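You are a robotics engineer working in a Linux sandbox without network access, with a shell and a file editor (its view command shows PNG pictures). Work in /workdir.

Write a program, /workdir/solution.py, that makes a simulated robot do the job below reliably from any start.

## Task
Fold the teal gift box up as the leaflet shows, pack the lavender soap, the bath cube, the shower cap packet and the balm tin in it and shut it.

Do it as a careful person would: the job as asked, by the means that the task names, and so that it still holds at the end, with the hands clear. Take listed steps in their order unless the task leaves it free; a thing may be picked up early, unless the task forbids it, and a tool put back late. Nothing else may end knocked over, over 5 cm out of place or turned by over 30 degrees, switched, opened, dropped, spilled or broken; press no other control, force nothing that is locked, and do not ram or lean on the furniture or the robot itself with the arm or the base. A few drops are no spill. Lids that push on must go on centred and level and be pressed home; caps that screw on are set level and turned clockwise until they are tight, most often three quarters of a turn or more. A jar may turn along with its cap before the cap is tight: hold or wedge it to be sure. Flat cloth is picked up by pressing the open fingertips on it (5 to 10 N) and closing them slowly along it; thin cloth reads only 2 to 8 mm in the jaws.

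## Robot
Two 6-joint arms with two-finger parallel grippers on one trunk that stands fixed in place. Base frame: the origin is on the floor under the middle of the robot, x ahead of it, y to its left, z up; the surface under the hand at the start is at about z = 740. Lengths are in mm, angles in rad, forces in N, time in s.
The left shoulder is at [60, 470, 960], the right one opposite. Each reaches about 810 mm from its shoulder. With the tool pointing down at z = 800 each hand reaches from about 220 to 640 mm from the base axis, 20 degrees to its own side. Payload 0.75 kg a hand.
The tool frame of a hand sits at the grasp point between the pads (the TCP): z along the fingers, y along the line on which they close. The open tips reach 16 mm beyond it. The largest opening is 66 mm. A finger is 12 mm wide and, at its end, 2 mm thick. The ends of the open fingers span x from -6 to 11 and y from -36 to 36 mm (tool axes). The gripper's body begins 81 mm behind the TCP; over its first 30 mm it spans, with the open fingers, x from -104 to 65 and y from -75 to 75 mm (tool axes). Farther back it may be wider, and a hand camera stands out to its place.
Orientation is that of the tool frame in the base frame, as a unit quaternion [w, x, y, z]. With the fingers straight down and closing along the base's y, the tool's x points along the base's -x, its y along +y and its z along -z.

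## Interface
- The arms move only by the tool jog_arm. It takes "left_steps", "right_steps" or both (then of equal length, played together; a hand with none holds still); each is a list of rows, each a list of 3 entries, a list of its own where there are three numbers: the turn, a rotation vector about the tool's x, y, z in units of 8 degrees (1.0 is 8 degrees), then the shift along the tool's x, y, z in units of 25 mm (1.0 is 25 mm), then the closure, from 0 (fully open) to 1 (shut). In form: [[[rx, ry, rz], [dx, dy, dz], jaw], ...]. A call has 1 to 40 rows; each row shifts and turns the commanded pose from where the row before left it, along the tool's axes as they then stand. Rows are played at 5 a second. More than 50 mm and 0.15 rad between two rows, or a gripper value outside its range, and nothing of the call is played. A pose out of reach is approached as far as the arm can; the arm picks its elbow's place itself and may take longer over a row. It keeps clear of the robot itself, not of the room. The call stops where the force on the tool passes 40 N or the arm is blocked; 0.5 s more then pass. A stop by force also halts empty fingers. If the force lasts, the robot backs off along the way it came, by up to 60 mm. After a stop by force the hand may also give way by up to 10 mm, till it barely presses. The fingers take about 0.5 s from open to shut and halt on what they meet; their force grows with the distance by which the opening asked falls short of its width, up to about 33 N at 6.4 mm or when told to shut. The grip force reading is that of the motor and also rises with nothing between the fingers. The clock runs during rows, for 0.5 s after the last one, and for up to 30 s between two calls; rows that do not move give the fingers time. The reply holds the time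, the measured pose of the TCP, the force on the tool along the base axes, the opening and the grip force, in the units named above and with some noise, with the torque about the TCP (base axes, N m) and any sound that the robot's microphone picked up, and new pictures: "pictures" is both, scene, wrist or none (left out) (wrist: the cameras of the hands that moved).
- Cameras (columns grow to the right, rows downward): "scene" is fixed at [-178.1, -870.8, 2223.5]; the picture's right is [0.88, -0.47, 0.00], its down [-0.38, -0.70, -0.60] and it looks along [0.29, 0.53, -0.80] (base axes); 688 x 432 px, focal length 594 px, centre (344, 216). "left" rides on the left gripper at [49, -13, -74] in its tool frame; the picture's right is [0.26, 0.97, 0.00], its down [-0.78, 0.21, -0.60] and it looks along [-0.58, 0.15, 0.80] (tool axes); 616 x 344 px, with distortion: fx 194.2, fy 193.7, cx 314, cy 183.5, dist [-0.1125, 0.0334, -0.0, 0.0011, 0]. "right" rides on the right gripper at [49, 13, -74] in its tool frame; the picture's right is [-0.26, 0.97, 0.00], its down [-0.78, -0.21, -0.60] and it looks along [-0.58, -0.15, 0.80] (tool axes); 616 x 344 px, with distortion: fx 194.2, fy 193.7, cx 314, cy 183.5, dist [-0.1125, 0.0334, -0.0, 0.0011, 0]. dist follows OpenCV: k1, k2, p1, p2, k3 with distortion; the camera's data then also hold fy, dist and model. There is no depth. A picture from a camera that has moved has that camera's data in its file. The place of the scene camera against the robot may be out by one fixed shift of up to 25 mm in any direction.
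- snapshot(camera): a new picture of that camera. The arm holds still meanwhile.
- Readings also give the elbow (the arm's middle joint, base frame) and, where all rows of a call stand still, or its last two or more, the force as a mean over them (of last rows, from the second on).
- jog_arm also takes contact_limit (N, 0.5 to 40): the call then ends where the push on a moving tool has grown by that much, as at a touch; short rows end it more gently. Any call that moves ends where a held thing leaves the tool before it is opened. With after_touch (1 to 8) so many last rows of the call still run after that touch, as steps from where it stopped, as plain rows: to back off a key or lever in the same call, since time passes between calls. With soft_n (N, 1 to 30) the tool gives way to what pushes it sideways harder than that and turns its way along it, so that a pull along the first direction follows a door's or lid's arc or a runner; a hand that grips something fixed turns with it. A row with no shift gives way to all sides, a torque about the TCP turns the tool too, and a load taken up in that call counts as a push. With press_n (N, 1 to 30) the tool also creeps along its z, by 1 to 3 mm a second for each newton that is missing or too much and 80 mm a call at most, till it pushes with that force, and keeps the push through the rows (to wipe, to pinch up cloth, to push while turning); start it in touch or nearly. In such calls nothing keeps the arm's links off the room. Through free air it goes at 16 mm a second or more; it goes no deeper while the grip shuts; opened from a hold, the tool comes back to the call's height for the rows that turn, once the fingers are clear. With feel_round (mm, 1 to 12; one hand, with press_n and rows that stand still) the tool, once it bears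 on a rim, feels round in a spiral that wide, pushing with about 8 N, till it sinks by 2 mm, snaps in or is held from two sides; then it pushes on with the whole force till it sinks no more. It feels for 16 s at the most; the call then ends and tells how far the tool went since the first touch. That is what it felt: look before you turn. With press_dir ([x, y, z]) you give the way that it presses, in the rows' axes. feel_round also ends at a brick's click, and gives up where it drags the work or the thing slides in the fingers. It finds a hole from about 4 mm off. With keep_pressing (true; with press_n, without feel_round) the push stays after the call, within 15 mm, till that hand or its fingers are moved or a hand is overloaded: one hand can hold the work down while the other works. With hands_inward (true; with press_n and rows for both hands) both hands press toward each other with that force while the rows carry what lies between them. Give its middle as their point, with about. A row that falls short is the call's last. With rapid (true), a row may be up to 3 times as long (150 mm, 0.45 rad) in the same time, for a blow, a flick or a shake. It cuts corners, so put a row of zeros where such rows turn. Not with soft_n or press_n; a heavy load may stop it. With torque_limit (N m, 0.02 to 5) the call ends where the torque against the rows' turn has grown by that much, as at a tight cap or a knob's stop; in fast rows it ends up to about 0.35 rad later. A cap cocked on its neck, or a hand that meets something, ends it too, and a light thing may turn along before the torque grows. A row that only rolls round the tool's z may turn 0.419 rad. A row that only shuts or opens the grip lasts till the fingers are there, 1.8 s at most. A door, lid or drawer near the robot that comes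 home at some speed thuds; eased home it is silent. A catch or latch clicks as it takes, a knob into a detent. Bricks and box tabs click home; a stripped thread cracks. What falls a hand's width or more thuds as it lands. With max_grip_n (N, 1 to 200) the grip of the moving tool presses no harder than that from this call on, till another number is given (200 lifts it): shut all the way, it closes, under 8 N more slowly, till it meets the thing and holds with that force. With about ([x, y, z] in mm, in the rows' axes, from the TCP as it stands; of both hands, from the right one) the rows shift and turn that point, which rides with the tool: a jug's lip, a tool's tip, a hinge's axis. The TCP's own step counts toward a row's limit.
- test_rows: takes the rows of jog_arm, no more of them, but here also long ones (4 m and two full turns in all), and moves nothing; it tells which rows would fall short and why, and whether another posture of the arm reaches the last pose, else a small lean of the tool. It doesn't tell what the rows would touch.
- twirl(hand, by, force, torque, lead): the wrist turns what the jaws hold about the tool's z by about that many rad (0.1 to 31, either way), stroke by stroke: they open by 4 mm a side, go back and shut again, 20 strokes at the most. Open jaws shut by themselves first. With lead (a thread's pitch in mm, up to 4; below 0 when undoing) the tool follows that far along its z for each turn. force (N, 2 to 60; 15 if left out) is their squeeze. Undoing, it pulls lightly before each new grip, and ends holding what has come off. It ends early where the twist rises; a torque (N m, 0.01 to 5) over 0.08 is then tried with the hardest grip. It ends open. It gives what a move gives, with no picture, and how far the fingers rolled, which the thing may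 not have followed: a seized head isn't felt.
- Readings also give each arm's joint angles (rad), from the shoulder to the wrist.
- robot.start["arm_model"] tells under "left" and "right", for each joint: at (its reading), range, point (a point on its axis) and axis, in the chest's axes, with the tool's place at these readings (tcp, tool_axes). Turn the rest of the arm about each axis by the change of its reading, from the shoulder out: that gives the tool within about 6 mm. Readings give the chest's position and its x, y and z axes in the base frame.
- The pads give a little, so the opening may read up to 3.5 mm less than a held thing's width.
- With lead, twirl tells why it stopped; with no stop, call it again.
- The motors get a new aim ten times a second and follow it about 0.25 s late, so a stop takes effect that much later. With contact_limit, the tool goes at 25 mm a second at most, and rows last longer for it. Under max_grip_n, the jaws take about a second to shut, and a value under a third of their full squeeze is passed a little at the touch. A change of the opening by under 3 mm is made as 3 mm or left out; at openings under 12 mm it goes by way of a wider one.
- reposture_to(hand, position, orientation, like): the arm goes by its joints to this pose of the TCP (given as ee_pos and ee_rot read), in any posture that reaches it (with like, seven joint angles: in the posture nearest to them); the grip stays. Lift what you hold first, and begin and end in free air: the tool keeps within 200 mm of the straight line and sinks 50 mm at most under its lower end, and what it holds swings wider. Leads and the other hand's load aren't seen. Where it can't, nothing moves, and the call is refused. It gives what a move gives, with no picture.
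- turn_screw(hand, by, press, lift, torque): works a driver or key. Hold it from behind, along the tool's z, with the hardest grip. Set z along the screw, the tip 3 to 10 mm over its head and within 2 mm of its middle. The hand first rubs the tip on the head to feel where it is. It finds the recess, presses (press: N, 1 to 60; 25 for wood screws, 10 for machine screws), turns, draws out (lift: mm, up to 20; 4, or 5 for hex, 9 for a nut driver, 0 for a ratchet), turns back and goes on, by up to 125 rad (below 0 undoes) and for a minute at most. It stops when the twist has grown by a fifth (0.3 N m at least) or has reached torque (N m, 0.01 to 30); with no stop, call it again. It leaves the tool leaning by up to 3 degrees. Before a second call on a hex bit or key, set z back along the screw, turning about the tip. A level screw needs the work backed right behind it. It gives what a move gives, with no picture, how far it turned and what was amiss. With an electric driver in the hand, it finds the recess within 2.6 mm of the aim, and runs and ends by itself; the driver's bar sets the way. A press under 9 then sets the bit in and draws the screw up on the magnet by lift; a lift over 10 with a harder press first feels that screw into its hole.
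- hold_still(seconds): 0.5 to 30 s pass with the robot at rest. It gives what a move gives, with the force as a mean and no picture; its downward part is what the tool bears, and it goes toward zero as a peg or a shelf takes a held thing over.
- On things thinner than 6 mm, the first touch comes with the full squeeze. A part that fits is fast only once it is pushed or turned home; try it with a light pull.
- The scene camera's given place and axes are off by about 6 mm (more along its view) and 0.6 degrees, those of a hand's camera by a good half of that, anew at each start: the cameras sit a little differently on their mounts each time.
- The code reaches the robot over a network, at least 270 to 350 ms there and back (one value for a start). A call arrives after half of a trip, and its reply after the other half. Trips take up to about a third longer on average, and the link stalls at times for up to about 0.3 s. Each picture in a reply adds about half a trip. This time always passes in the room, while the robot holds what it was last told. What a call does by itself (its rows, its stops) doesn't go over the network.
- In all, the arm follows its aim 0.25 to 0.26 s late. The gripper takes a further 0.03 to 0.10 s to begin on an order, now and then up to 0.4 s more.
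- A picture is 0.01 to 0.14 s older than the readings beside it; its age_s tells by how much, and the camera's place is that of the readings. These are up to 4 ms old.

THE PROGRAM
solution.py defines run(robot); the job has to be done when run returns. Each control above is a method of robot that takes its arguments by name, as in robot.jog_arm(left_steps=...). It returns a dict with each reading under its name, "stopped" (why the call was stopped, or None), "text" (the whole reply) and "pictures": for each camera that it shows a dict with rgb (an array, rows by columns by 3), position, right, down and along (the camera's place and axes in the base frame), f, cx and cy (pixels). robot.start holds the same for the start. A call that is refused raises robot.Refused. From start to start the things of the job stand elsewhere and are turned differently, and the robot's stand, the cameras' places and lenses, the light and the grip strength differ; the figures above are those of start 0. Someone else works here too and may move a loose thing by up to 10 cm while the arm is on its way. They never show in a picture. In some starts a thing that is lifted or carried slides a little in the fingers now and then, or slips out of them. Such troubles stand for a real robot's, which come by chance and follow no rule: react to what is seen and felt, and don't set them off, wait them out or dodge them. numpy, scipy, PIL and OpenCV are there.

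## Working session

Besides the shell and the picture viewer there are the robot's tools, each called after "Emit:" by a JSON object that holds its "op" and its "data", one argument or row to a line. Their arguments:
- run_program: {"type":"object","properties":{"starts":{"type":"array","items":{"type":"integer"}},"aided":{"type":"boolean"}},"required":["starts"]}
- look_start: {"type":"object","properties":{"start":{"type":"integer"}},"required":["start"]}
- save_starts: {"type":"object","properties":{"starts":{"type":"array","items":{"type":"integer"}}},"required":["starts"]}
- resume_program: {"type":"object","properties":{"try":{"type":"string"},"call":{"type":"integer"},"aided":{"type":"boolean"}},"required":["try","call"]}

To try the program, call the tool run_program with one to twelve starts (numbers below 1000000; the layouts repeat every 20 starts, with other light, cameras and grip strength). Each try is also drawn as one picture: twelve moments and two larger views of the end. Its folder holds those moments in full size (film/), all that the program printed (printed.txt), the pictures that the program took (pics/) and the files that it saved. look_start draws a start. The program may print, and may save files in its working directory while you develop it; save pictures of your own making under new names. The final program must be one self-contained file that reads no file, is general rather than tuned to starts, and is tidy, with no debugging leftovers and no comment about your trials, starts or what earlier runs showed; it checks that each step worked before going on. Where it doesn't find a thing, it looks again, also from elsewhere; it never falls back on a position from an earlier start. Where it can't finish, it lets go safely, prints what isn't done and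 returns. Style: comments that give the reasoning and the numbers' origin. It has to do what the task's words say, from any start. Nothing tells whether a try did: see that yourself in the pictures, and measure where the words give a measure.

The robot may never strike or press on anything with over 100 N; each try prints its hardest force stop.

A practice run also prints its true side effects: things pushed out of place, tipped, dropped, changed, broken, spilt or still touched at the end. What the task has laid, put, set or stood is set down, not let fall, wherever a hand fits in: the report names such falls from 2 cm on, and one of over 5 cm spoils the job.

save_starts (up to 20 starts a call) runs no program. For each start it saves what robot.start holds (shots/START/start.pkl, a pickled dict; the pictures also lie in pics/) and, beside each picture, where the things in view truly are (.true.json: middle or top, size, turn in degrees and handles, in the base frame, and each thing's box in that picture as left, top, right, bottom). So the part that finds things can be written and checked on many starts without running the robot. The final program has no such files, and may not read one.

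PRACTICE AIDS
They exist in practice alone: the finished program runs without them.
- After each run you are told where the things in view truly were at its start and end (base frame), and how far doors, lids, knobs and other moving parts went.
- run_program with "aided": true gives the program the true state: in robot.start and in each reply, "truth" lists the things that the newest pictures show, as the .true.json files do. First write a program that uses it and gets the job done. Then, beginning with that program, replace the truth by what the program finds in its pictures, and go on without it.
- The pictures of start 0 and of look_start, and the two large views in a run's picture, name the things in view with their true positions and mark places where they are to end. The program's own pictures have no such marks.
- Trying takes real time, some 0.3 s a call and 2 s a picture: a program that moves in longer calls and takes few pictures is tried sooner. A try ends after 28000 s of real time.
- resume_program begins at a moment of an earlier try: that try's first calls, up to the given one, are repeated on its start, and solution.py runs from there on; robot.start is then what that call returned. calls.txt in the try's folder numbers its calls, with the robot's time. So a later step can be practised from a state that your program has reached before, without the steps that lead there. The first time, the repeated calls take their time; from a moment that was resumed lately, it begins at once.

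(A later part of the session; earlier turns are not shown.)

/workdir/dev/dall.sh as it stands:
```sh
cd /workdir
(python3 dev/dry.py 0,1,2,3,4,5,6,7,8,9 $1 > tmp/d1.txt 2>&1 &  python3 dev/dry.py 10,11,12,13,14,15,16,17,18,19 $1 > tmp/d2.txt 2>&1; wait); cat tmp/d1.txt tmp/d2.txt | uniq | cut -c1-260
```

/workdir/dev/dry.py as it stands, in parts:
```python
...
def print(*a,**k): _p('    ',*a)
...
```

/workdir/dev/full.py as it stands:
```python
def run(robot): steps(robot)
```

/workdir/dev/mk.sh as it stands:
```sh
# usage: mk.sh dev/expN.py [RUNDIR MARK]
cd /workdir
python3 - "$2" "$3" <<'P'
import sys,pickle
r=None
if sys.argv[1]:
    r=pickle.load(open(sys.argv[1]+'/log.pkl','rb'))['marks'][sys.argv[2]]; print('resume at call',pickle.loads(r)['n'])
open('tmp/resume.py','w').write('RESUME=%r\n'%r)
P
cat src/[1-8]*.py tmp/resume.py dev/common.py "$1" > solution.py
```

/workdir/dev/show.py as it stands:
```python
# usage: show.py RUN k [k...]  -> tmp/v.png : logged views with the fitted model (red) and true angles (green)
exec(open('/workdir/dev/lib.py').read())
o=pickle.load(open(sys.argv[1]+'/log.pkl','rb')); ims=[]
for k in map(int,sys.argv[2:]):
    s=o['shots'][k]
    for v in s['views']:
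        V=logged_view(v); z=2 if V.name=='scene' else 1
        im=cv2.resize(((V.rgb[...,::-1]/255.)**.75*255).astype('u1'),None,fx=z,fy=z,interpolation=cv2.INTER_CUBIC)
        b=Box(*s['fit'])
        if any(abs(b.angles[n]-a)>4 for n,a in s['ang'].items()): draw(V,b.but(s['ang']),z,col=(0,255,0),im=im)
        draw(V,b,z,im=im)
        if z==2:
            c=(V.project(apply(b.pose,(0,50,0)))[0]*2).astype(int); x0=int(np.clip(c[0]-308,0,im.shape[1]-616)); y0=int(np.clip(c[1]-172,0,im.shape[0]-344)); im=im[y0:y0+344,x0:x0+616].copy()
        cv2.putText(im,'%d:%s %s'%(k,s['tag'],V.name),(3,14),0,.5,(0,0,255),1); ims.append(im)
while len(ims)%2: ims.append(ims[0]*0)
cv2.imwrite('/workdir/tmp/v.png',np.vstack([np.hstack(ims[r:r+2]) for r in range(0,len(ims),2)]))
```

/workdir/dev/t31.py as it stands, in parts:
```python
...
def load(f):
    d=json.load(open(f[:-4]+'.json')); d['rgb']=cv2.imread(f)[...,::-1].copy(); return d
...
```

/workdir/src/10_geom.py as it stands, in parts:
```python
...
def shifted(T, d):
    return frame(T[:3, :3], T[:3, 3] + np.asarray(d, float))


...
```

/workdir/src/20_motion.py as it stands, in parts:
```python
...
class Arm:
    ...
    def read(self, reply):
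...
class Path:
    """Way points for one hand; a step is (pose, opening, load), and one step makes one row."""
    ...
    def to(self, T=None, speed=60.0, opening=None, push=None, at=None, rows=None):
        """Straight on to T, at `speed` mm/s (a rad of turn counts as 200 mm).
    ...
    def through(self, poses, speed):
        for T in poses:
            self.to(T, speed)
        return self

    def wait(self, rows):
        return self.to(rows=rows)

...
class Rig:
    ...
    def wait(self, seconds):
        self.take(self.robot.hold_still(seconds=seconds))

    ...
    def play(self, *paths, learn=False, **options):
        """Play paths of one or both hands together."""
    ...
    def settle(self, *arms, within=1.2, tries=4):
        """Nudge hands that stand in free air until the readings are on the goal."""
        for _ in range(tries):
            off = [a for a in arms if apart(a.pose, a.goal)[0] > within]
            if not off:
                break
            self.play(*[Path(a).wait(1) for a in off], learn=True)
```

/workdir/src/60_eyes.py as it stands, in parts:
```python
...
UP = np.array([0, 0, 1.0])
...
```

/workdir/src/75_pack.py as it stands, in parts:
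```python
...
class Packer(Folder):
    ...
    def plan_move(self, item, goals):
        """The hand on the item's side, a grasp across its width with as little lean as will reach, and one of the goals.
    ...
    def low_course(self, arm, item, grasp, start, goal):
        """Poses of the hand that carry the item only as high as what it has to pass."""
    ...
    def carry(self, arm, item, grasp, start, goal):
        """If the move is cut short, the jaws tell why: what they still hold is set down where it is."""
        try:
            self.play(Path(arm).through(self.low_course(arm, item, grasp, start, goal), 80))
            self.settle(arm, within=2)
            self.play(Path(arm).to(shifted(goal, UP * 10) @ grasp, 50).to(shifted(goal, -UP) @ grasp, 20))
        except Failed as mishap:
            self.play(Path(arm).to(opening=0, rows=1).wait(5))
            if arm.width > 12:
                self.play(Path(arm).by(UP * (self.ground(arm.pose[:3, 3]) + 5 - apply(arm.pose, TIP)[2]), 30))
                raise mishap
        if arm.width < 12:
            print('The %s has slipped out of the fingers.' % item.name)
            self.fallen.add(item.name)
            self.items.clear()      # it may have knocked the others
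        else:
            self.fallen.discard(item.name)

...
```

```bash
cd /workdir; python3 - <<'EOF'
p='src/75_pack.py'; s=open(p).read()
old=s[s.index("            self.play(Path(arm).through(self.low_course("):s.index("        except Failed as mishap:")]
new='''            path = Path(arm).through(self.low_course(arm, item, grasp, start, goal), 80)
            self.play(path.wait(2).to(shifted(goal, UP * 12) @ grasp))      # down at once: a slip should not fall far
            self.settle(arm, within=2)
            self.play(Path(arm).to(shifted(goal, -UP) @ grasp, 20))
'''
s=s.replace(old,new); open(p,'w').write(s)
EOF
sh dev/dall.sh | cut -c1-70 | grep -v "^[0-9]* [0-9]*s"; sh dev/mk.sh dev/full.py
```

```text
(no output)
```

Emit:
{"op": "run_program", "data": {
  "starts": [406,509,532,555,576,599],
  "aided": true
}}

```text
start 406: the program ran to its end; ended at 2505 s after 888 calls; force stops 1, the hardest at 40 N; side effects: gift soap was dropped, not set down; lavender soap was let fall 7 cm into its place; picture: runs/065_start406/film.png
truly, at the start (base frame, mm): teal gift box middle [438.0, 40.0, 741.0], turned 154.0 degrees; lavender soap middle [570.0, 424.0, 751.0], turned 150.0 degrees; teal gift box inside top [438.0, 39.0, 742.0], turned 154.0 degrees; bath cube middle [426.0, -335.0, 752.0], turned 83.0 degrees; shower cap packet middle [689.0, -149.0, 749.0], turned 41.0 degrees; balm tin middle [380.0, 306.0, 750.0], turned -169.0 degrees; teal gift box right front ear middle [375.0, 189.0, 741.0], turned to -0.0 degrees (shut 90.0, open 0.0); teal gift box inner wall middle [509.0, 186.0, 741.0], turned to -0.0 degrees (shut 90.0, open 0.0); teal gift box wall top middle [497.0, 161.0, 741.0], turned to -0.0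 degrees (shut 90.0, open 0.0); teal gift box front wall middle [484.0, 135.0, 741.0], turned to -0.0 degrees (shut 90.0, open 0.0); teal gift box right side middle [328.0, 93.0, 741.0], turned to 0.0 degrees (shut 90.0, open 0.0); teal gift box right lid wing middle [245.0, -101.0, 741.0], turned to 0.0 degrees (shut 90.0, open 0.0); teal gift box right back ear middle [283.0, -2.0, 741.0], turned to 0.0 degrees (shut 90.0, open 0.0); teal gift box lid middle [348.0, -147.0, 741.0], turned to 0.0 degrees (shut 90.0, open 0.0); teal gift box back wall middle [392.0, -55.0, 741.0], turned to -0.0 degrees (shut 90.0, open 0.0); teal gift box lid flap middle [305.0, -235.0, 741.0], turned to 0.0 degrees (shut 90.0, open 0.0)
truly, at the end (base frame, mm): teal gift box middle [274.0, 600.0, 741.0], turned -179.0 degrees; lavender soap middle [347.0, 563.0, 753.0], turned 91.0 degrees; teal gift box inside top [274.0, 599.0, 742.0], turned -179.0 degrees; bath cube middle [319.0, 622.0, 754.0], turned -90.0 degrees; shower cap packet middle [515.0, -558.0, 749.0], turned 1.0 degrees; balm tin middle [250.0, 620.0, 752.0], turned 152.0 degrees; teal gift box lid flap middle [277.0, 309.0, 762.0], turned to 69.3 degrees (shut 90.0, open 0.0); teal gift box left lid wing middle [371.0, 390.0, 762.0], turned to 82.1 degrees (shut 90.0, open 0.0); teal gift box lid middle [276.0, 393.0, 742.0], turned to -2.5 degrees (shut 90.0, open 0.0); teal gift box right lid wing middle [186.0, 388.0, 762.0], turned to 98.0 degrees (shut 90.0, open 0.0); teal gift box back wall middle [275.0, 495.0, 742.0], turned to 1.9 degrees (shut 90.0, open 0.0); teal gift box left back ear middle [342.0, 524.0, 766.0], turned to 90.6 degrees (shut 90.0, open 0.0); teal gift box right back ear middle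 [207.0, 524.0, 766.0], turned to 92.5 degrees (shut 90.0, open 0.0); teal gift box left side middle [369.0, 601.0, 767.0], turned to 91.5 degrees (shut 90.0, open 0.0); teal gift box right side middle [179.0, 600.0, 767.0], turned to 91.5 degrees (shut 90.0, open 0.0); teal gift box wall top middle [273.0, 678.0, 793.0], turned to 85.3 degrees (shut 90.0, open 0.0)
truly, parts that move: teal gift box right front ear turns from 90 (shut) to 0 (open) degrees: -0 at the start, -34.3 to 146.9 on the way, 89.6 at the end; teal gift box inner wall turns from 90 (shut) to 0 (open) degrees: -0 at the start, -0 to 134.8 on the way, 93.9 at the end; teal gift box wall top turns from 90 (shut) to 0 (open) degrees: -0 at the start, -0.2 to 87.7 on the way, 85.3 at the end; teal gift box front wall turns from 90 (shut) to 0 (open) degrees: -0 at the start, -0.2 to 90.5 on the way, 89.5 at the end; teal gift box right side turns from 90 (shut) to 0 (open) degrees: 0 at the start, 0 to 151.7 on the way, 91.5 at the end; teal gift box right lid wing turns from 90 (shut) to 0 (open) degrees: 0 at the start, -0.1 to 172 on the way, 98 at the end; teal gift box right back ear turns from 90 (shut) to 0 (open) degrees: 0 at the start, -34.3 to 156.8 on the way, 92.5 at the end; teal gift box lid turns from 90 (shut) to 0 (open) degrees: 0 at the start, -2.5 to 13.3 on the way, -2.5 at the end
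The bath cube has slipped out of the fingers.
Trying again: the lavender soap lies where no hand can take it
The lavender soap has slipped out of the fingers.
Trying again: the bath cube would not show clearly
Trying again: a move was cut short: out of reach
NOT DONE not everything is packed

start 509: the program ran to its end; ended at 1837 s after 545 calls; force stops 0; side effects: none; picture: runs/065_start509/film.png
truly, at the start (base frame, mm): teal gift box middle [443.0, -15.0, 741.0], turned 168.0 degrees; lavender soap middle [413.0, 381.0, 751.0], turned -66.0 degrees; teal gift box inside top [442.0, -17.0, 742.0], turned 168.0 degrees; bath cube middle [396.0, -425.0, 752.0], turned 48.0 degrees; shower cap packet middle [590.0, -416.0, 749.0], turned -23.0 degrees; balm tin middle [573.0, 213.0, 750.0], turned -42.0 degrees; teal gift box right front ear middle [345.0, 114.0, 741.0], turned to -0.0 degrees (shut 90.0, open 0.0); teal gift box right side middle [323.0, 10.0, 741.0], turned to 0.0 degrees (shut 90.0, open 0.0); teal gift box front wall middle [464.0, 88.0, 741.0], turned to -0.0 degrees (shut 90.0, open 0.0); teal gift box wall top middle [470.0, 116.0, 741.0], turned to -0.0 degrees (shut 90.0, open 0.0); teal gift box inner wall middle [476.0, 143.0, 741.0], turned to -0.0 degrees (shut 90.0, open 0.0); teal gift box lid middle [400.0, -219.0, 741.0], turned to 0.0 degrees (shut 90.0, open 0.0); teal gift box right lid wing middle [289.0, -199.0, 741.0], turned to 0.0 degrees (shut 90.0, open 0.0); teal gift box back wall middle [421.0, -119.0, 741.0], turned to -0.0 degrees (shut 90.0, open 0.0); teal gift box lid flap middle [380.0, -315.0, 741.0], turned to 0.0 degrees (shut 90.0, open 0.0); teal gift box right back ear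 middle [302.0, -93.0, 741.0], turned to 0.0 degrees (shut 90.0, open 0.0)
truly, at the end (base frame, mm): teal gift box wall top middle [402.0, 129.0, 793.0], turned to 83.9 degrees (shut 90.0, open 0.0); teal gift box front wall middle [402.0, 131.0, 767.0], turned to 89.5 degrees (shut 90.0, open 0.0); teal gift box inner wall middle [403.0, 126.0, 768.0], turned to 95.3 degrees (shut 90.0, open 0.0); teal gift box right lid wing middle [316.0, 46.0, 776.0], turned to 98.1 degrees (shut 90.0, open 0.0); teal gift box right side middle [310.0, 47.0, 767.0], turned to 89.2 degrees (shut 90.0, open 0.0); teal gift box lid middle [406.0, 46.0, 796.0], turned to 90.2 degrees (shut 90.0, open 0.0); teal gift box back wall middle [410.0, -29.0, 767.0], turned to 87.7 degrees (shut 90.0, open 0.0)
truly, parts that move: teal gift box right front ear turns from 90 (shut) to 0 (open) degrees: -0 at the start, -32.6 to 147.4 on the way, 89.6 at the end; teal gift box right side turns from 90 (shut) to 0 (open) degrees: 0 at the start, 0 to 151 on the way, 89.2 at the end; teal gift box front wall turns from 90 (shut) to 0 (open) degrees: -0 at the start, -0.2 to 90.5 on the way, 89.5 at the end; teal gift box wall top turns from 90 (shut) to 0 (open) degrees: -0 at the start, -0.2 to 88 on the way, 83.9 at the end; teal gift box inner wall turns from 90 (shut) to 0 (open) degrees: -0 at the start, -0 to 129.7 on the way, 95.3 at the end; teal gift box lid turns from 90 (shut) to 0 (open) degrees: 0 at the start, -6.7 to 90.2 on the way, 90.2 at the end; teal gift box right lid wing turns from 90 (shut) to 0 (open) degrees: 0 at the start, 0 to 172 on the way, 98.1 at the end; teal gift box back wall turns from 90 (shut) to 0 (open) degrees: -0 at the start, -2.1 to 90.5 on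 the way, 87.7 at the end
done

start 532: the program ran to its end; ended at 1834 s after 549 calls; force stops 1, the hardest at 40 N; side effects: none; picture: runs/065_start532/film.png
truly, at the start (base frame, mm): teal gift box middle [460.0, -18.0, 741.0], turned -173.0 degrees; lavender soap middle [474.0, 337.0, 751.0], turned -93.0 degrees; teal gift box inside top [460.0, -19.0, 742.0], turned -173.0 degrees; bath cube middle [647.0, -354.0, 752.0], turned -13.0 degrees; shower cap packet middle [572.0, -274.0, 751.0], turned -90.0 degrees; balm tin middle [388.0, 340.0, 750.0], turned 11.0 degrees; teal gift box right back ear middle [352.0, -136.0, 741.0], turned to 0.0 degrees (shut 90.0, open 0.0); teal gift box back wall middle [473.0, -122.0, 741.0], turned to -0.0 degrees (shut 90.0, open 0.0); teal gift box right lid wing middle [373.0, -241.0, 741.0], turned to 0.0 degrees (shut 90.0, open 0.0); teal gift box right side middle [339.0, -32.0, 741.0], turned to -0.0 degrees (shut 90.0, open 0.0); teal gift box lid middle [485.0, -224.0, 741.0], turned to -0.0 degrees (shut 90.0, open 0.0); teal gift box right front ear middle [327.0, 74.0, 741.0], turned to -0.0 degrees (shut 90.0, open 0.0); teal gift box inner wall middle [441.0, 143.0, 741.0], turned to -0.0 degrees (shut 90.0, open 0.0); teal gift box wall top middle [445.0, 116.0, 741.0], turned to -0.0 degrees (shut 90.0, open 0.0); teal gift box front wall middle [448.0, 88.0, 741.0], turned to -0.0 degrees (shut 90.0, open 0.0); teal gift box left back ear middle [593.0, -107.0, 741.0], turned to 0.0 degrees (shut 90.0, open 0.0)
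truly, at the end (base frame, mm): teal gift box wall top middle [385.0, 147.0, 793.0], turned to 84.7 degrees (shut 90.0, open 0.0); teal gift box front wall middle [385.0, 150.0, 767.0], turned to 89.5 degrees (shut 90.0, open 0.0); teal gift box lid flap middle [386.0, 141.0, 773.0], turned to 88.3 degrees (shut 90.0, open 0.0); teal gift box lid middle [391.0, 64.0, 794.0], turned to 91.5 degrees (shut 90.0, open 0.0); teal gift box right side middle [295.0, 63.0, 767.0], turned to 89.2 degrees (shut 90.0, open 0.0); teal gift box left side middle [487.0, 77.0, 767.0], turned to 89.2 degrees (shut 90.0, open 0.0); teal gift box back wall middle [397.0, -10.0, 767.0], turned to 87.9 degrees (shut 90.0, open 0.0)
truly, parts that move: teal gift box right back ear turns from 90 (shut) to 0 (open) degrees: 0 at the start, -30.5 to 155.4 on the way, 91.7 at the end; teal gift box back wall turns from 90 (shut) to 0 (open) degrees: -0 at the start, -1.8 to 90.5 on the way, 87.9 at the end; teal gift box right lid wing turns from 90 (shut) to 0 (open) degrees: 0 at the start, 0 to 172 on the way, 98.3 at the end; teal gift box right side turns from 90 (shut) to 0 (open) degrees: -0 at the start, -0 to 150.6 on the way, 89.2 at the end; teal gift box lid turns from 90 (shut) to 0 (open) degrees: -0 at the start, -0.6 to 91.5 on the way, 91.5 at the end; teal gift box right front ear turns from 90 (shut) to 0 (open) degrees: -0 at the start, -30.5 to 146.9 on the way, 89.6 at the end; teal gift box inner wall turns from 90 (shut) to 0 (open) degrees: -0 at the start, -0.1 to 137 on the way, 94.5 at the end; teal gift box wall top turns from 90 (shut) to 0 (open) degrees: -0 at the start, -0.1 to 88.1 on the way, 84.7 at the end
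Trying again: a move was cut short: stopped in row 3 (left hand): the force on the tool passed its limit at 40 N (the readings are from after the stop); the commanded pose is now the measured one
done

start 555: the program ran to its end; ended at 1728 s after 516 calls; force stops 0; side effects: none; picture: runs/065_start555/film.png
truly, at the start (base frame, mm): teal gift box middle [403.0, -57.0, 741.0], turned -173.0 degrees; lavender soap middle [367.0, 276.0, 751.0], turned -95.0 degrees; teal gift box inside top [404.0, -59.0, 742.0], turned -173.0 degrees; bath cube middle [627.0, -447.0, 752.0], turned -82.0 degrees; shower cap packet middle [630.0, -360.0, 749.0], turned -128.0 degrees; balm tin middle [493.0, 416.0, 750.0], turned -75.0 degrees; teal gift box right lid wing middle [319.0, -282.0, 741.0], turned to 0.0 degrees (shut 90.0, open 0.0); teal gift box right back ear middle [296.0, -177.0, 741.0], turned to 0.0 degrees (shut 90.0, open 0.0); teal gift box lid middle [430.0, -263.0, 741.0], turned to 0.0 degrees (shut 90.0, open 0.0); teal gift box back wall middle [417.0, -162.0, 741.0], turned to -0.0 degrees (shut 90.0, open 0.0); teal gift box right front ear middle [269.0, 32.0, 741.0], turned to -0.0 degrees (shut 90.0, open 0.0); teal gift box inner wall middle [383.0, 103.0, 741.0], turned to -0.0 degrees (shut 90.0, open 0.0); teal gift box wall top middle [386.0, 75.0, 741.0], turned to -0.0 degrees (shut 90.0, open 0.0); teal gift box front wall middle [390.0, 47.0, 741.0], turned to -0.0 degrees (shut 90.0, open 0.0); teal gift box right side middle [282.0, -73.0, 741.0], turned to 0.0 degrees (shut 90.0, open 0.0); teal gift box lid flap middle [443.0, -361.0, 741.0], turned to 0.0 degrees (shut 90.0, open 0.0)
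truly, at the end (base frame, mm): teal gift box wall top middle [389.0, 137.0, 793.0], turned to 83.8 degrees (shut 90.0, open 0.0); teal gift box front wall middle [389.0, 139.0, 767.0], turned to 89.5 degrees (shut 90.0, open 0.0); teal gift box lid flap middle [390.0, 131.0, 775.0], turned to 88.9 degrees (shut 90.0, open 0.0); teal gift box right side middle [298.0, 54.0, 767.0], turned to 89.2 degrees (shut 90.0, open 0.0); teal gift box lid middle [394.0, 54.0, 795.0], turned to 90.8 degrees (shut 90.0, open 0.0); teal gift box left side middle [490.0, 65.0, 767.0], turned to 89.2 degrees (shut 90.0, open 0.0); teal gift box back wall middle [399.0, -21.0, 767.0], turned to 87.8 degrees (shut 90.0, open 0.0)
truly, parts that move: teal gift box right lid wing turns from 90 (shut) to 0 (open) degrees: 0 at the start, 0 to 172 on the way, 98.3 at the end; teal gift box right back ear turns from 90 (shut) to 0 (open) degrees: 0 at the start, -27.7 to 92.5 on the way, 91.1 at the end; teal gift box lid turns from 90 (shut) to 0 (open) degrees: 0 at the start, -5.7 to 90.8 on the way, 90.8 at the end; teal gift box back wall turns from 90 (shut) to 0 (open) degrees: -0 at the start, -1.7 to 90.5 on the way, 87.8 at the end; teal gift box right front ear turns from 90 (shut) to 0 (open) degrees: -0 at the start, -27.7 to 147.2 on the way, 89.6 at the end; teal gift box inner wall turns from 90 (shut) to 0 (open) degrees: -0 at the start, -0 to 136.4 on the way, 95.4 at the end; teal gift box wall top turns from 90 (shut) to 0 (open) degrees: -0 at the start, -0 to 88 on the way, 83.8 at the end; teal gift box front wall turns from 90 (shut) to 0 (open) degrees: -0 at the start, -0.2 to 90.5 on the way, 89.5 at the end
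done

start 576: the program ran to its end; ended at 1831 s after 572 calls; force stops 0; side effects: none; picture: runs/065_start576/film.png
truly, at the start (base frame, mm): teal gift box middle [420.0, 95.0, 741.0], turned -171.0 degrees; lavender soap middle [409.0, 341.0, 751.0], turned 100.0 degrees; teal gift box inside top [420.0, 94.0, 742.0], turned -171.0 degrees; bath cube middle [577.0, -355.0, 752.0], turned -165.0 degrees; shower cap packet middle [564.0, -269.0, 749.0], turned -177.0 degrees; balm tin middle [333.0, 477.0, 750.0], turned 45.0 degrees; teal gift box wall top middle [398.0, 228.0, 741.0], turned to -0.0 degrees (shut 90.0, open 0.0); teal gift box front wall middle [403.0, 200.0, 741.0], turned to -0.0 degrees (shut 90.0, open 0.0); teal gift box inner wall middle [394.0, 255.0, 741.0], turned to -0.0 degrees (shut 90.0, open 0.0); teal gift box right front ear middle [282.0, 181.0, 741.0], turned to -0.0 degrees (shut 90.0, open 0.0); teal gift box right lid wing middle [342.0, -131.0, 741.0], turned to 0.0 degrees (shut 90.0, open 0.0); teal gift box right side middle [299.0, 76.0, 741.0], turned to 0.0 degrees (shut 90.0, open 0.0); teal gift box right back ear middle [316.0, -28.0, 741.0], turned to 0.0 degrees (shut 90.0, open 0.0); teal gift box left front ear middle [523.0, 220.0, 741.0], turned to -0.0 degrees (shut 90.0, open 0.0); teal gift box lid middle [453.0, -110.0, 741.0], turned to 0.0 degrees (shut 90.0, open 0.0); teal gift box back wall middle [437.0, -9.0, 741.0], turned to -0.0 degrees (shut 90.0, open 0.0)
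truly, at the end (base frame, mm): teal gift box middle [389.0, 60.0, 741.0], turned -176.0 degrees; teal gift box wall top middle [383.0, 138.0, 793.0], turned to 84.3 degrees (shut 90.0, open 0.0); teal gift box right front ear middle [316.0, 132.0, 767.0], turned to 89.6 degrees (shut 90.0, open 0.0); teal gift box front wall middle [383.0, 140.0, 767.0], turned to 89.5 degrees (shut 90.0, open 0.0); teal gift box lid flap middle [384.0, 131.0, 776.0], turned to 89.3 degrees (shut 90.0, open 0.0); teal gift box inner wall middle [384.0, 135.0, 768.0], turned to 94.9 degrees (shut 90.0, open 0.0); teal gift box right lid wing middle [300.0, 52.0, 776.0], turned to 97.1 degrees (shut 90.0, open 0.0); teal gift box lid middle [390.0, 55.0, 796.0], turned to 90.3 degrees (shut 90.0, open 0.0); teal gift box right side middle [293.0, 53.0, 767.0], turned to 89.2 degrees (shut 90.0, open 0.0); teal gift box right back ear middle [327.0, -22.0, 767.0], turned to 90.7 degrees (shut 90.0, open 0.0); teal gift box back wall middle [396.0, -20.0, 767.0], turned to 87.7 degrees (shut 90.0, open 0.0); teal gift box left side middle [485.0, 68.0, 767.0], turned to 89.2 degrees (shut 90.0, open 0.0)
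truly, parts that move: teal gift box wall top turns from 90 (shut) to 0 (open) degrees: -0 at the start, -0 to 88 on the way, 84.3 at the end; teal gift box front wall turns from 90 (shut) to 0 (open) degrees: -0 at the start, -0.2 to 90.5 on the way, 89.5 at the end; teal gift box inner wall turns from 90 (shut) to 0 (open) degrees: -0 at the start, -0 to 129.5 on the way, 94.9 at the end; teal gift box right front ear turns from 90 (shut) to 0 (open) degrees: -0 at the start, -27.9 to 147.7 on the way, 89.6 at the end; teal gift box right lid wing turns from 90 (shut) to 0 (open) degrees: 0 at the start, 0 to 172 on the way, 97.1 at the end; teal gift box right side turns from 90 (shut) to 0 (open) degrees: 0 at the start, 0 to 150.4 on the way, 89.2 at the end; teal gift box right back ear turns from 90 (shut) to 0 (open) degrees: 0 at the start, -27.8 to 92.6 on the way, 90.7 at the end; teal gift box left front ear turns from 90 (shut) to 0 (open) degrees: -0 at the start, -21.3 to 146.3 on the way, 89.6 at the end
done

start 599: the program ran to its end; ended at 1816 s after 557 calls; force stops 0; side effects: none; picture: runs/065_start599/film.png
truly, at the start (base frame, mm): teal gift box middle [440.0, 63.0, 741.0], turned -177.0 degrees; lavender soap middle [318.0, 325.0, 751.0], turned -116.0 degrees; teal gift box inside top [440.0, 62.0, 742.0], turned -177.0 degrees; bath cube middle [569.0, -326.0, 752.0], turned -103.0 degrees; shower cap packet middle [528.0, -432.0, 749.0], turned -101.0 degrees; balm tin middle [582.0, 297.0, 750.0], turned -24.0 degrees; teal gift box front wall middle [434.0, 168.0, 741.0], turned to -0.0 degrees (shut 90.0, open 0.0); teal gift box wall top middle [432.0, 197.0, 741.0], turned to -0.0 degrees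 (shut 90.0, open 0.0); teal gift box right front ear middle [312.0, 162.0, 741.0], turned to -0.0 degrees (shut 90.0, open 0.0); teal gift box inner wall middle [430.0, 224.0, 741.0], turned to -0.0 degrees (shut 90.0, open 0.0); teal gift box right side middle [318.0, 56.0, 741.0], turned to 0.0 degrees (shut 90.0, open 0.0); teal gift box left front ear middle [555.0, 176.0, 741.0], turned to -0.0 degrees (shut 90.0, open 0.0); teal gift box right lid wing middle [340.0, -155.0, 741.0], turned to 0.0 degrees (shut 90.0, open 0.0); teal gift box left side middle [562.0, 70.0, 741.0], turned to 0.0 degrees (shut 90.0, open 0.0); teal gift box right back ear middle [325.0, -49.0, 741.0], turned to 0.0 degrees (shut 90.0, open 0.0); teal gift box back wall middle [446.0, -43.0, 741.0], turned to -0.0 degrees (shut 90.0, open 0.0)
truly, at the end (base frame, mm): teal gift box wall top middle [384.0, 140.0, 793.0], turned to 84.3 degrees (shut 90.0, open 0.0); teal gift box front wall middle [384.0, 143.0, 767.0], turned to 89.5 degrees (shut 90.0, open 0.0); teal gift box lid flap middle [385.0, 134.0, 776.0], turned to 89.2 degrees (shut 90.0, open 0.0); teal gift box lid middle [392.0, 57.0, 796.0], turned to 90.3 degrees (shut 90.0, open 0.0); teal gift box left side middle [488.0, 72.0, 767.0], turned to 89.2 degrees (shut 90.0, open 0.0); teal gift box back wall middle [400.0, -17.0, 767.0], turned to 87.7 degrees (shut 90.0, open 0.0)
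truly, parts that move: teal gift box front wall turns from 90 (shut) to 0 (open) degrees: -0 at the start, -0.2 to 90.5 on the way, 89.5 at the end; teal gift box wall top turns from 90 (shut) to 0 (open) degrees: -0 at the start, -0.4 to 88.1 on the way, 84.3 at the end; teal gift box right front ear turns from 90 (shut) to 0 (open) degrees: -0 at the start, -41.2 to 147.7 on the way, 89.6 at the end; teal gift box inner wall turns from 90 (shut) to 0 (open) degrees: -0 at the start, -0 to 136.6 on the way, 94.9 at the end; teal gift box right side turns from 90 (shut) to 0 (open) degrees: 0 at the start, 0 to 152.8 on the way, 89.3 at the end; teal gift box left front ear turns from 90 (shut) to 0 (open) degrees: -0 at the start, -21.7 to 146.2 on the way, 89.6 at the end; teal gift box right lid wing turns from 90 (shut) to 0 (open) degrees: 0 at the start, -0.3 to 172 on the way, 97.2 at the end; teal gift box left side turns from 90 (shut) to 0 (open) degrees: 0 at the start, 0 to 146.8 on the way, 89.2 at the end
done
```

```bash
cd /workdir
sed -n '/mark flap/,$p' runs/065_start406/trace.txt | cut -c1-130 | head -70; grep -B3 -A3 "40 N" runs/065_start532/trace.txt | cut -c1-150
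```

```text
== mark flap call 452 t 1483.4
   #53 spot soap left [572. 426. 740.] m0.7  err [2.1 2.3] 0
   #54 spot soap left [572. 426. 740.] m0.6  err [1.9 2.2] 1
[469]#55 v3 393,61,179 !off [3.2 0.9] tilt 0 
   #56 spot soap left [429.  32. 742.] m0.9  err [4.5 0.8] 1
   #57 spot cube right [ 539. -451.  740.] m0.9  err [5.9 1.4] -0
   #58 spot cube right [ 539. -450.  740.] m0.6  err [5.8 1.5] -1
[483]#59 v2 331,407,176 lid:-12(!-2) side+:97(!89) back:9(!2) front:68(!90)
   #60 spot cube right [362.  99. 740.] m0.9  err [4.6 2.2] 1
   #61 spot soap left
   #62 spot soap scene [367. 374. 742.] m0.8  err [ 3.  -0.7] -0
   #63 spot soap left [367. 376. 742.] m0.6  err [2.6 1.1] 2
   #64 spot soap left [368. 376. 742.] m1.5  err [3.5 0.8] 4
[505]#65 v3 330,406,176 back:9(!2) front:68(!90) side+:97(!89) lid:-12(!-2)
   #66 spot soap left [367. 375. 742.] m0.7  err [3.5 0.3] 1
   #67 spot cube left [361.  99. 740.] m1.1  err [4.1 2.1] 2
   #68 spot cube left [361.  99. 740.] m0.6  err [3.8 1.6] 1
[516]#69 v2 282,579,-173 !off [ 8.4 -5.4] tilt 0 wing-:99(!82) back:9(!0) lid:-12(!-1) flap:82(!69) side+:97(!91)
   #70 spot cube left
   #71 spot cap scene [ 523. -554.  740.] m2.2  err [5.5 3.9] -11
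   #72 spot soap left [346. 580. 742.] m2.5  err [ 0.1 16. ] -83
   #73 spot cube left
   #74 spot tin left [408. 511. 740.] m1.0  err [2.3 2. ] -5
   #75 spot cube right
   #76 spot cube left
   #77 spot cube right
   #78 spot cube left [354. 272. 740.] m4.6  err [ 6.  -8.3] -32
   #79 spot cube right
   #80 spot cube left [352. 283. 740.] m1.2  err [3.9 2.5] 4
   #81 spot soap left [349. 565. 742.] m0.8  err [2.7 0.9] 1
   MISHAP 533
[541]#82 v2 277,577,-172 !off [ 3.2 -6.9] tilt 0 flap:82(!69) lid:-12(!-1) wing-:99(!82) back:9(!0) front:68(!90)
   #83 spot soap left [348. 566. 742.] m0.7  err [2.  1.7] 1
   #84 spot soap left [348. 565. 742.] m0.7  err [1.8 1.2] 1
   STOP 548 stopped in row 9 (left hand): the force on the tool passed its limit at 40 N (the readings are from after the 
[557]#85 v3 281,580,-179 !off [  7.1 -20.4] tilt 0 side-:98(!92) front:60(!90) back:29(!2) wing-:99(!82) lid:-41(!-2) flap:82(!69)
   #86 spot soap left [348. 564. 742.] m1.0  err [1.5 1. ] -1
   #87 spot cap scene [ 523. -554.  740.] m2.2  err [5.5 3.9] -11
   #88 spot cube left
   #89 spot tin left
   #90 spot cube right
   #91 spot tin right
   #92 spot cube left
   #93 spot tin left [409. 511. 740.] m0.5  err [3.  2.2] -9
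   #94 spot cube right
   #95 spot cube left [353. 278. 740.] m2.7  err [ 5.3 -2. ] -7
   #96 spot cube left [303. 290. 767.] m13.1  err [-44.8   9.6] 22
   #97 spot cube left [304. 286. 766.] m13.5 SIDE err [-44.5   6.1] 62
   #98 spot cube right
   #99 spot cube left
   #100 spot cube right
   #101 spot cube left [353. 279. 740.] m2.6  err [ 5.2 -1.2] -7
   #102 spot cube left [298. 285. 767.] m12.6  err [-49.7   4.7] 9
   #103 spot cube left [301. 291. 767.] m13.5  err [-46.8  10.6] 22
   #104 spot cube right
   #105 spot cube left
   #106 spot cube right
   #107 spot cube left [353. 278. 740.] m2.7  err [ 5.  -1.9] -7
   #108 spot cube left [303. 285. 766.] m13.5 SIDE err [-45.3   5.1] 67
   #109 spot cube left [303. 290. 767.] m13.4  err [-44.8   9.7] 23
   #110 spot cube right
   #111 spot cube left
   #112 spot cube right
   #113 spot cube left [353. 278. 740.] m2.6  err [ 5.1 -1.9] -7
   #114 spot cube left [303. 286. 767.] m13.2 SIDE err [-45.2   5.6] 63
   #115 spot cube left [301. 290. 766.] m13.6  err [-47.3  10. ] 21
   #116 spot cube right
   #117 spot cube left
   #118 spot cube right
   #119 spot cube left [353. 279. 740.] m2.7  err [ 5.  -1.4] -7
== mark sideF call 149 t 431.0
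[160]#25 v2 419,51,-180 
[172]#26 v3 422,52,-180 !off [-2.1 -4.4] tilt 0 side+:4
   STOP 180 stopped in row 3 (left hand): the force on the tool passed its limit at 40 N (the readings are from after the 
   MISHAP 180
[194]#27 v3 427,51,179 !off [-0.5 -4.1] tilt 0 side+:19
[202]#28 v2 431,43,177 !off [-0.6 -4. ] tilt 0 side+:91 ear_f+:-3(!-15) ear_b+:-15
```

```bash
cd /workdir; python3 - <<'EOF'
import pickle,numpy as np
np.set_printoptions(precision=0,suppress=True,linewidth=200)
L=pickle.load(open('runs/065_start406/log.pkl','rb'))
for m in L['moves']:
    if 458<m['n']<484: print(m['n'],m['hand'][0],'/'.join(m['who'][:2]),'rows',m['rows'],m['pose'][:3,3],'z',m['pose'][:3,2]*10,'miss',m['miss'],'felt',m['felt'],'w%.0f'%m['width'][0])
for k in range(55,60): print(k,L['shots'][k]['truth'].get('teal gift box',{}).get('centre'))
EOF
python3 dev/show.py runs/065_start406 55 58
```

```text
459 l move_item/pack rows 10 [574. 425. 756.] z [  0.   0. -10.] miss [-0. -0. -2.] felt [ 1. -0. -2.] w41
461 l carry/move_item rows 39 [425.  28. 771.] z [ -0.   0. -10.] miss [-3. -1. -1.] felt [-7.  9. -1.] w41
462 l settle/carry rows 1 [427.  28. 771.] z [  0.  -0. -10.] miss [ 0. -0. -2.] felt [ 5. -6. -1.] w41
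463 l carry/move_item rows 4 [427.  29. 760.] z [ -0.   0. -10.] miss [ 0. -0.  1.] felt [-4.  5. -1.] w41
464 l move_item/pack rows 10 [428.  28. 845.] z [ -0.   0. -10.] miss [ 0. -1.  1.] felt [-7.  9. -2.] w54
465 l move_item/pack rows 1 [427.  27. 845.] z [ -0.  -0. -10.] miss [-0. -1.  0.] felt [-2.  2. -2.] w66
468 l go_over/see rows 19 [371. 160. 847.] z [ 0. -6. -8.] miss [ 2. -1.  1.] felt [ 6. -3. -1.] w66
470 l go_over/park rows 14 [290. 330. 960.] z [  0.   0. -10.] miss [-0.  0. -0.] felt [ 1. -1. -0.] w66
472 r go_over/hover rows 18 [ 537. -484.  839.] z [ 0.  4. -9.] miss [-1.  1.  0.] felt [-5.  1. -1.] w66
474 r move_item/pack rows 5 [ 539. -465.  787.] z [-0.  4. -9.] miss [-0.  0. -0.] felt [-6.  2. -1.] w56
476 r move_item/pack rows 10 [ 540. -454.  759.] z [ 0.  4. -9.] miss [ 1.  1. -0.] felt [-2.  0.  0.] w33
478 r carry/move_item rows 54 [359.  91. 773.] z [ 0.  4. -9.] miss [ 1. -0. -1.] felt [-0.  1. -0.] w33
479 r carry/move_item rows 4 [361.  95. 773.] z [ 0.  4. -9.] miss [ 3.  4. 12.] felt [3. 4. 5.] w33
480 r move_item/pack rows 10 [359.  57. 838.] z [ 0.  4. -9.] miss [ 2. -3. -2.] felt [ 3.  4. -1.] w46
481 r move_item/pack rows 1 [357.  58. 840.] z [ 0.  4. -9.] miss [ 0. -1.  1.] felt [ -8. -11.  -3.] w66
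55 [390.0, 60.0, 741.0]
56 [390.0, 60.0, 741.0]
57 [390.0, 60.0, 741.0]
58 [390.0, 60.0, 741.0]
59 [330.0, 406.0, 741.0]
```

View /workdir/tmp/v.png

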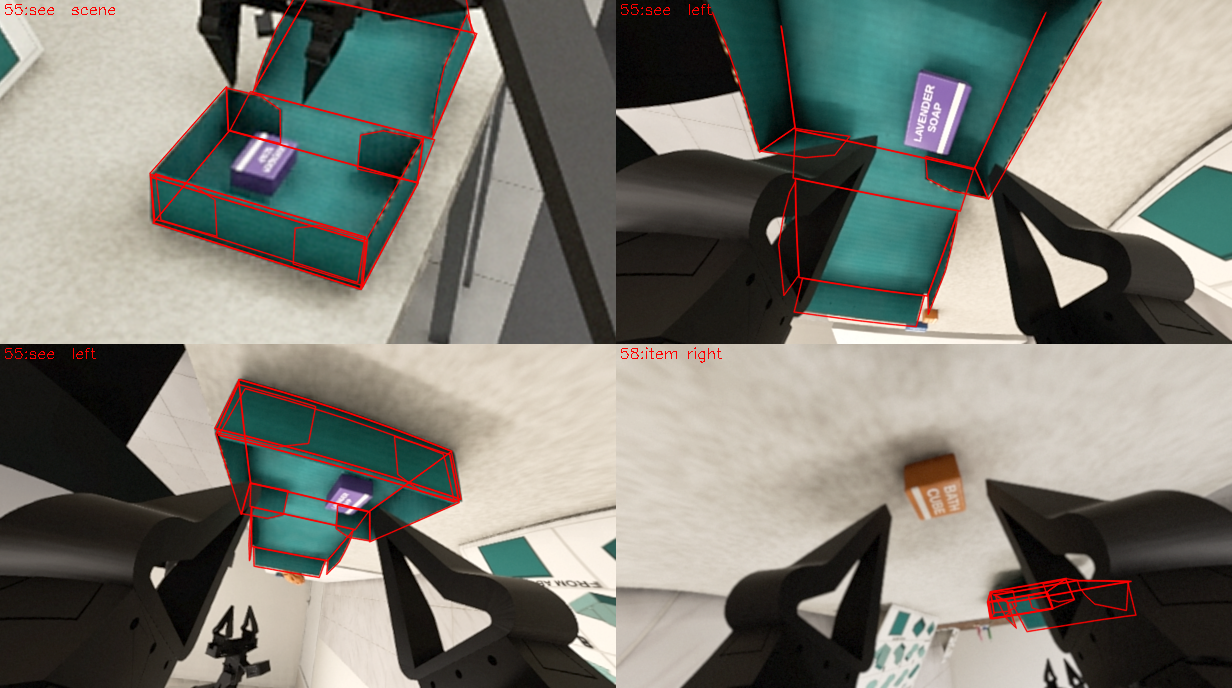

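```bash
cd /workdir; wc -l src/*; cat src/75_pack.py
```

```text
  179 src/10_geom.py
   67 src/15_body.py
  196 src/20_motion.py
  128 src/30_box.py
  258 src/40_vision.py
   82 src/45_items.py
   86 src/50_calib.py
  207 src/60_eyes.py
  382 src/70_fold.py
  131 src/75_pack.py
  261 src/80_main.py
   11 src/90_run.py
 1988 total


# --------------------------------------------------------------------------
# Picking and placing
# --------------------------------------------------------------------------
GRIP = 18.0     # N: ample for a few dozen grams, and no harm to a packet


class Packer(Folder):
    def __init__(self, robot):
        super().__init__(robot)
        self.in_vain = []       # poses of the hand for grasps that came to nothing
        self.fallen = set()

    def may_try(self, arm, T, care):
        """The robot keeps off its platform by its readings, which differ from the true pose, so both have to be clear."""
        if any(np.all(np.less(apart(T, U), (30, 0.15))) for U in self.in_vain):
            return False
        poses = T, backed(T, 85), fk(arm.name, arm.joints(T, USUAL_WRIST))
        over_table = apply(T, block_points(np.array(BODY, float)))[:, 2].min() - TABLE_Z
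        return min(over_table, *map(gap_to_platform, poses)) > 14 * care

    @contextmanager
    def trying(self, T):
        try:
            yield
        except Failed:
            self.in_vain.append(T)
            raise

    def plan_move(self, item, goals):
        """The hand on the item's side, a grasp across its width with as little lean as will reach, and one of the goals.

        If need be the margins shrink, and at last the open jaws go over it askew.
        Returns the hand, the grasp in the item's frame, and the item's poses before and after."""
        obstacles, gap = self.obstacles(but=item.name), item.size[1] + 10
        arms = sorted(self.arms.values(), key=lambda a: -a.side * item.place[1])
        for (care, skew), arm, lean in product(((1, 0), (0.3, 0), (0.3, 15), (0.3, -15)), arms, rad((0, 12, 22, 32, 42, 52))):
            options = []
            for turn, camera, goal in product(np.arange(0, 360, 360 / item.ways), (1, -1), goals):
                start = item.pose @ frame(Rz(rad(turn + skew)))
                grasp = tips_at(tool_axes((np.sin(lean), 0, -np.cos(lean)), (camera, 0, 0)), (0, 0, 2.5))
                course = [shifted(blend(start, goal, u), UP * 70 * (0 < u < 1)) @ grasp for u in np.linspace(0, 1, 8)]
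                before, after = (self.drawn_back(backed(T, 85)) for T in (course[0], course[-1]))
                if joint_room(arm, [before, *course, after]) > 0.1 * care and self.may_try(arm, course[0], care):
                    room = min(clearance(T @ grasp, gap, obstacles) for T in (start, goal))
                    cost = apart(arm.goal, start @ grasp)[1] + apart(start, goal)[1] / 2 - min(room, 8) / 3
                    if room > -2:
                        options.append((cost, arm, grasp, start, goal))
            if options:
                return min(options, key=lambda option: option[0])[1:]
        self.in_vain.clear()
        raise Failed('the %s lies where no hand can take it' % item.name)

    def hover(self, name, goals):
        """Go over the item until it is seen to be still there: someone may have moved it meanwhile."""
        for _ in range(6):
            self.find_missing()
            item = self.items.pop(name)
            arm, grasp, start, _ = self.plan_move(item, goals)
            self.park(self.other(arm))
            T = start @ grasp
            with self.trying(T):
                self.go_over(arm, backed(T, 85), OPEN)
            seen, misfit = spot_item(*self.look(arm.name), name, self.ground)
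            if misfit < 6:
                self.items[name] = seen
                again, grasp, start, goal = self.plan_move(seen, goals)
                # Where glare spoils the outline, it has to agree closely with the look before.
                limits = (20, 0.6) if misfit < 2.5 else (4, 0.1)
                if again is arm and np.all(np.less(apart(T, start @ grasp), limits)):
                    return arm, seen, grasp, start, goal
        raise Failed('the %s would not show clearly' % name)

    def low_course(self, arm, item, grasp, start, goal):
        """Poses of the hand that carry the item only as high as what it has to pass."""
        obstacles, poses, lifts = self.obstacles(but=item.name), [], []
        for u in np.linspace(0, 1, int(max(apart(start, goal)[0], 100 * apart(start, goal)[1]) / 14) + 2):
            poses.append(blend(start, goal, u))
            for lift in np.arange(14, 170, 2) + max(self.ground(poses[-1][:3, 3]) - poses[-1][2, 3], 0):
                T = shifted(poses[-1], UP * lift)
                if min(gap_to_blocks(apply(inv(T), obstacles), item.block), clearance(T @ grasp, item.size[1], obstacles) - 4) > 8:
                    break
            lifts.append(lift)
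        # No dips on the way, and up well ahead of an obstacle, since the arm trails its command.
        lifts = np.minimum(np.maximum.accumulate(lifts), np.maximum.accumulate(lifts[::-1])[::-1])
        return [shifted(T, UP * lifts[max(k - 2, 0):k + 3].max()) @ grasp for k, T in enumerate(poses)]

    def carry(self, arm, item, grasp, start, goal):
        """If the move is cut short, the jaws tell why: what they still hold is set down where it is."""
        try:
            path = Path(arm).through(self.low_course(arm, item, grasp, start, goal), 80)
            self.play(path.wait(2).to(shifted(goal, UP * 12) @ grasp))      # down at once: a slip should not fall far
            self.settle(arm, within=2)
            self.play(Path(arm).to(shifted(goal, -UP) @ grasp, 20))
        except Failed as mishap:
            self.play(Path(arm).to(opening=0, rows=1).wait(5))
            if arm.width > 12:
                self.play(Path(arm).by(UP * (self.ground(arm.pose[:3, 3]) + 5 - apply(arm.pose, TIP)[2]), 30))
                raise mishap
        if arm.width < 12:
            print('The %s has slipped out of the fingers.' % item.name)
            self.fallen.add(item.name)
            self.items.clear()      # it may have knocked the others
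        else:
            self.fallen.discard(item.name)

    def move_item(self, name, goals):
        """Set the item down at one of the goals, and see where it then lies."""
        arm, item, grasp, start, goal = self.hover(name, goals)
        width, T = item.size[1], start @ grasp
        obstacles = self.obstacles(but=name)
        opening = max([w for w in (width + 22, width + 15) if clearance(T, w, obstacles) > 3] + [width + 10])
        del self.items[name]
        with self.trying(T):
            self.play(Path(arm).to(backed(T, 65), opening=opening).to(backed(T, 30)), learn=True)
            self.settle(arm)
            seen, misfit = spot_item(*self.look(arm.name), name, self.ground)
            if seen is None or apart(seen.pose, item.pose)[0] > 6 + 3 * min(misfit, 4):
                return      # moved at the last moment
            self.play(Path(arm).to(T, 40).to(opening=0, rows=6), max_grip_n=GRIP)
            try:
                if abs(arm.width + 1.5 - width) > 8:
                    raise Failed('the fingers missed the %s' % name)
                self.carry(arm, item, grasp, start, goal)
            finally:
                self.play(Path(arm).to(opening=min(arm.width + 13, OPEN), rows=1).wait(2).back(85, 70), max_grip_n=200)
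        self.play(Path(arm).to(opening=OPEN, rows=1))
        seen, misfit = spot_item(self.see(arm)[1], name, self.ground)
        if misfit < 3.5:
            self.items[name] = seen
```

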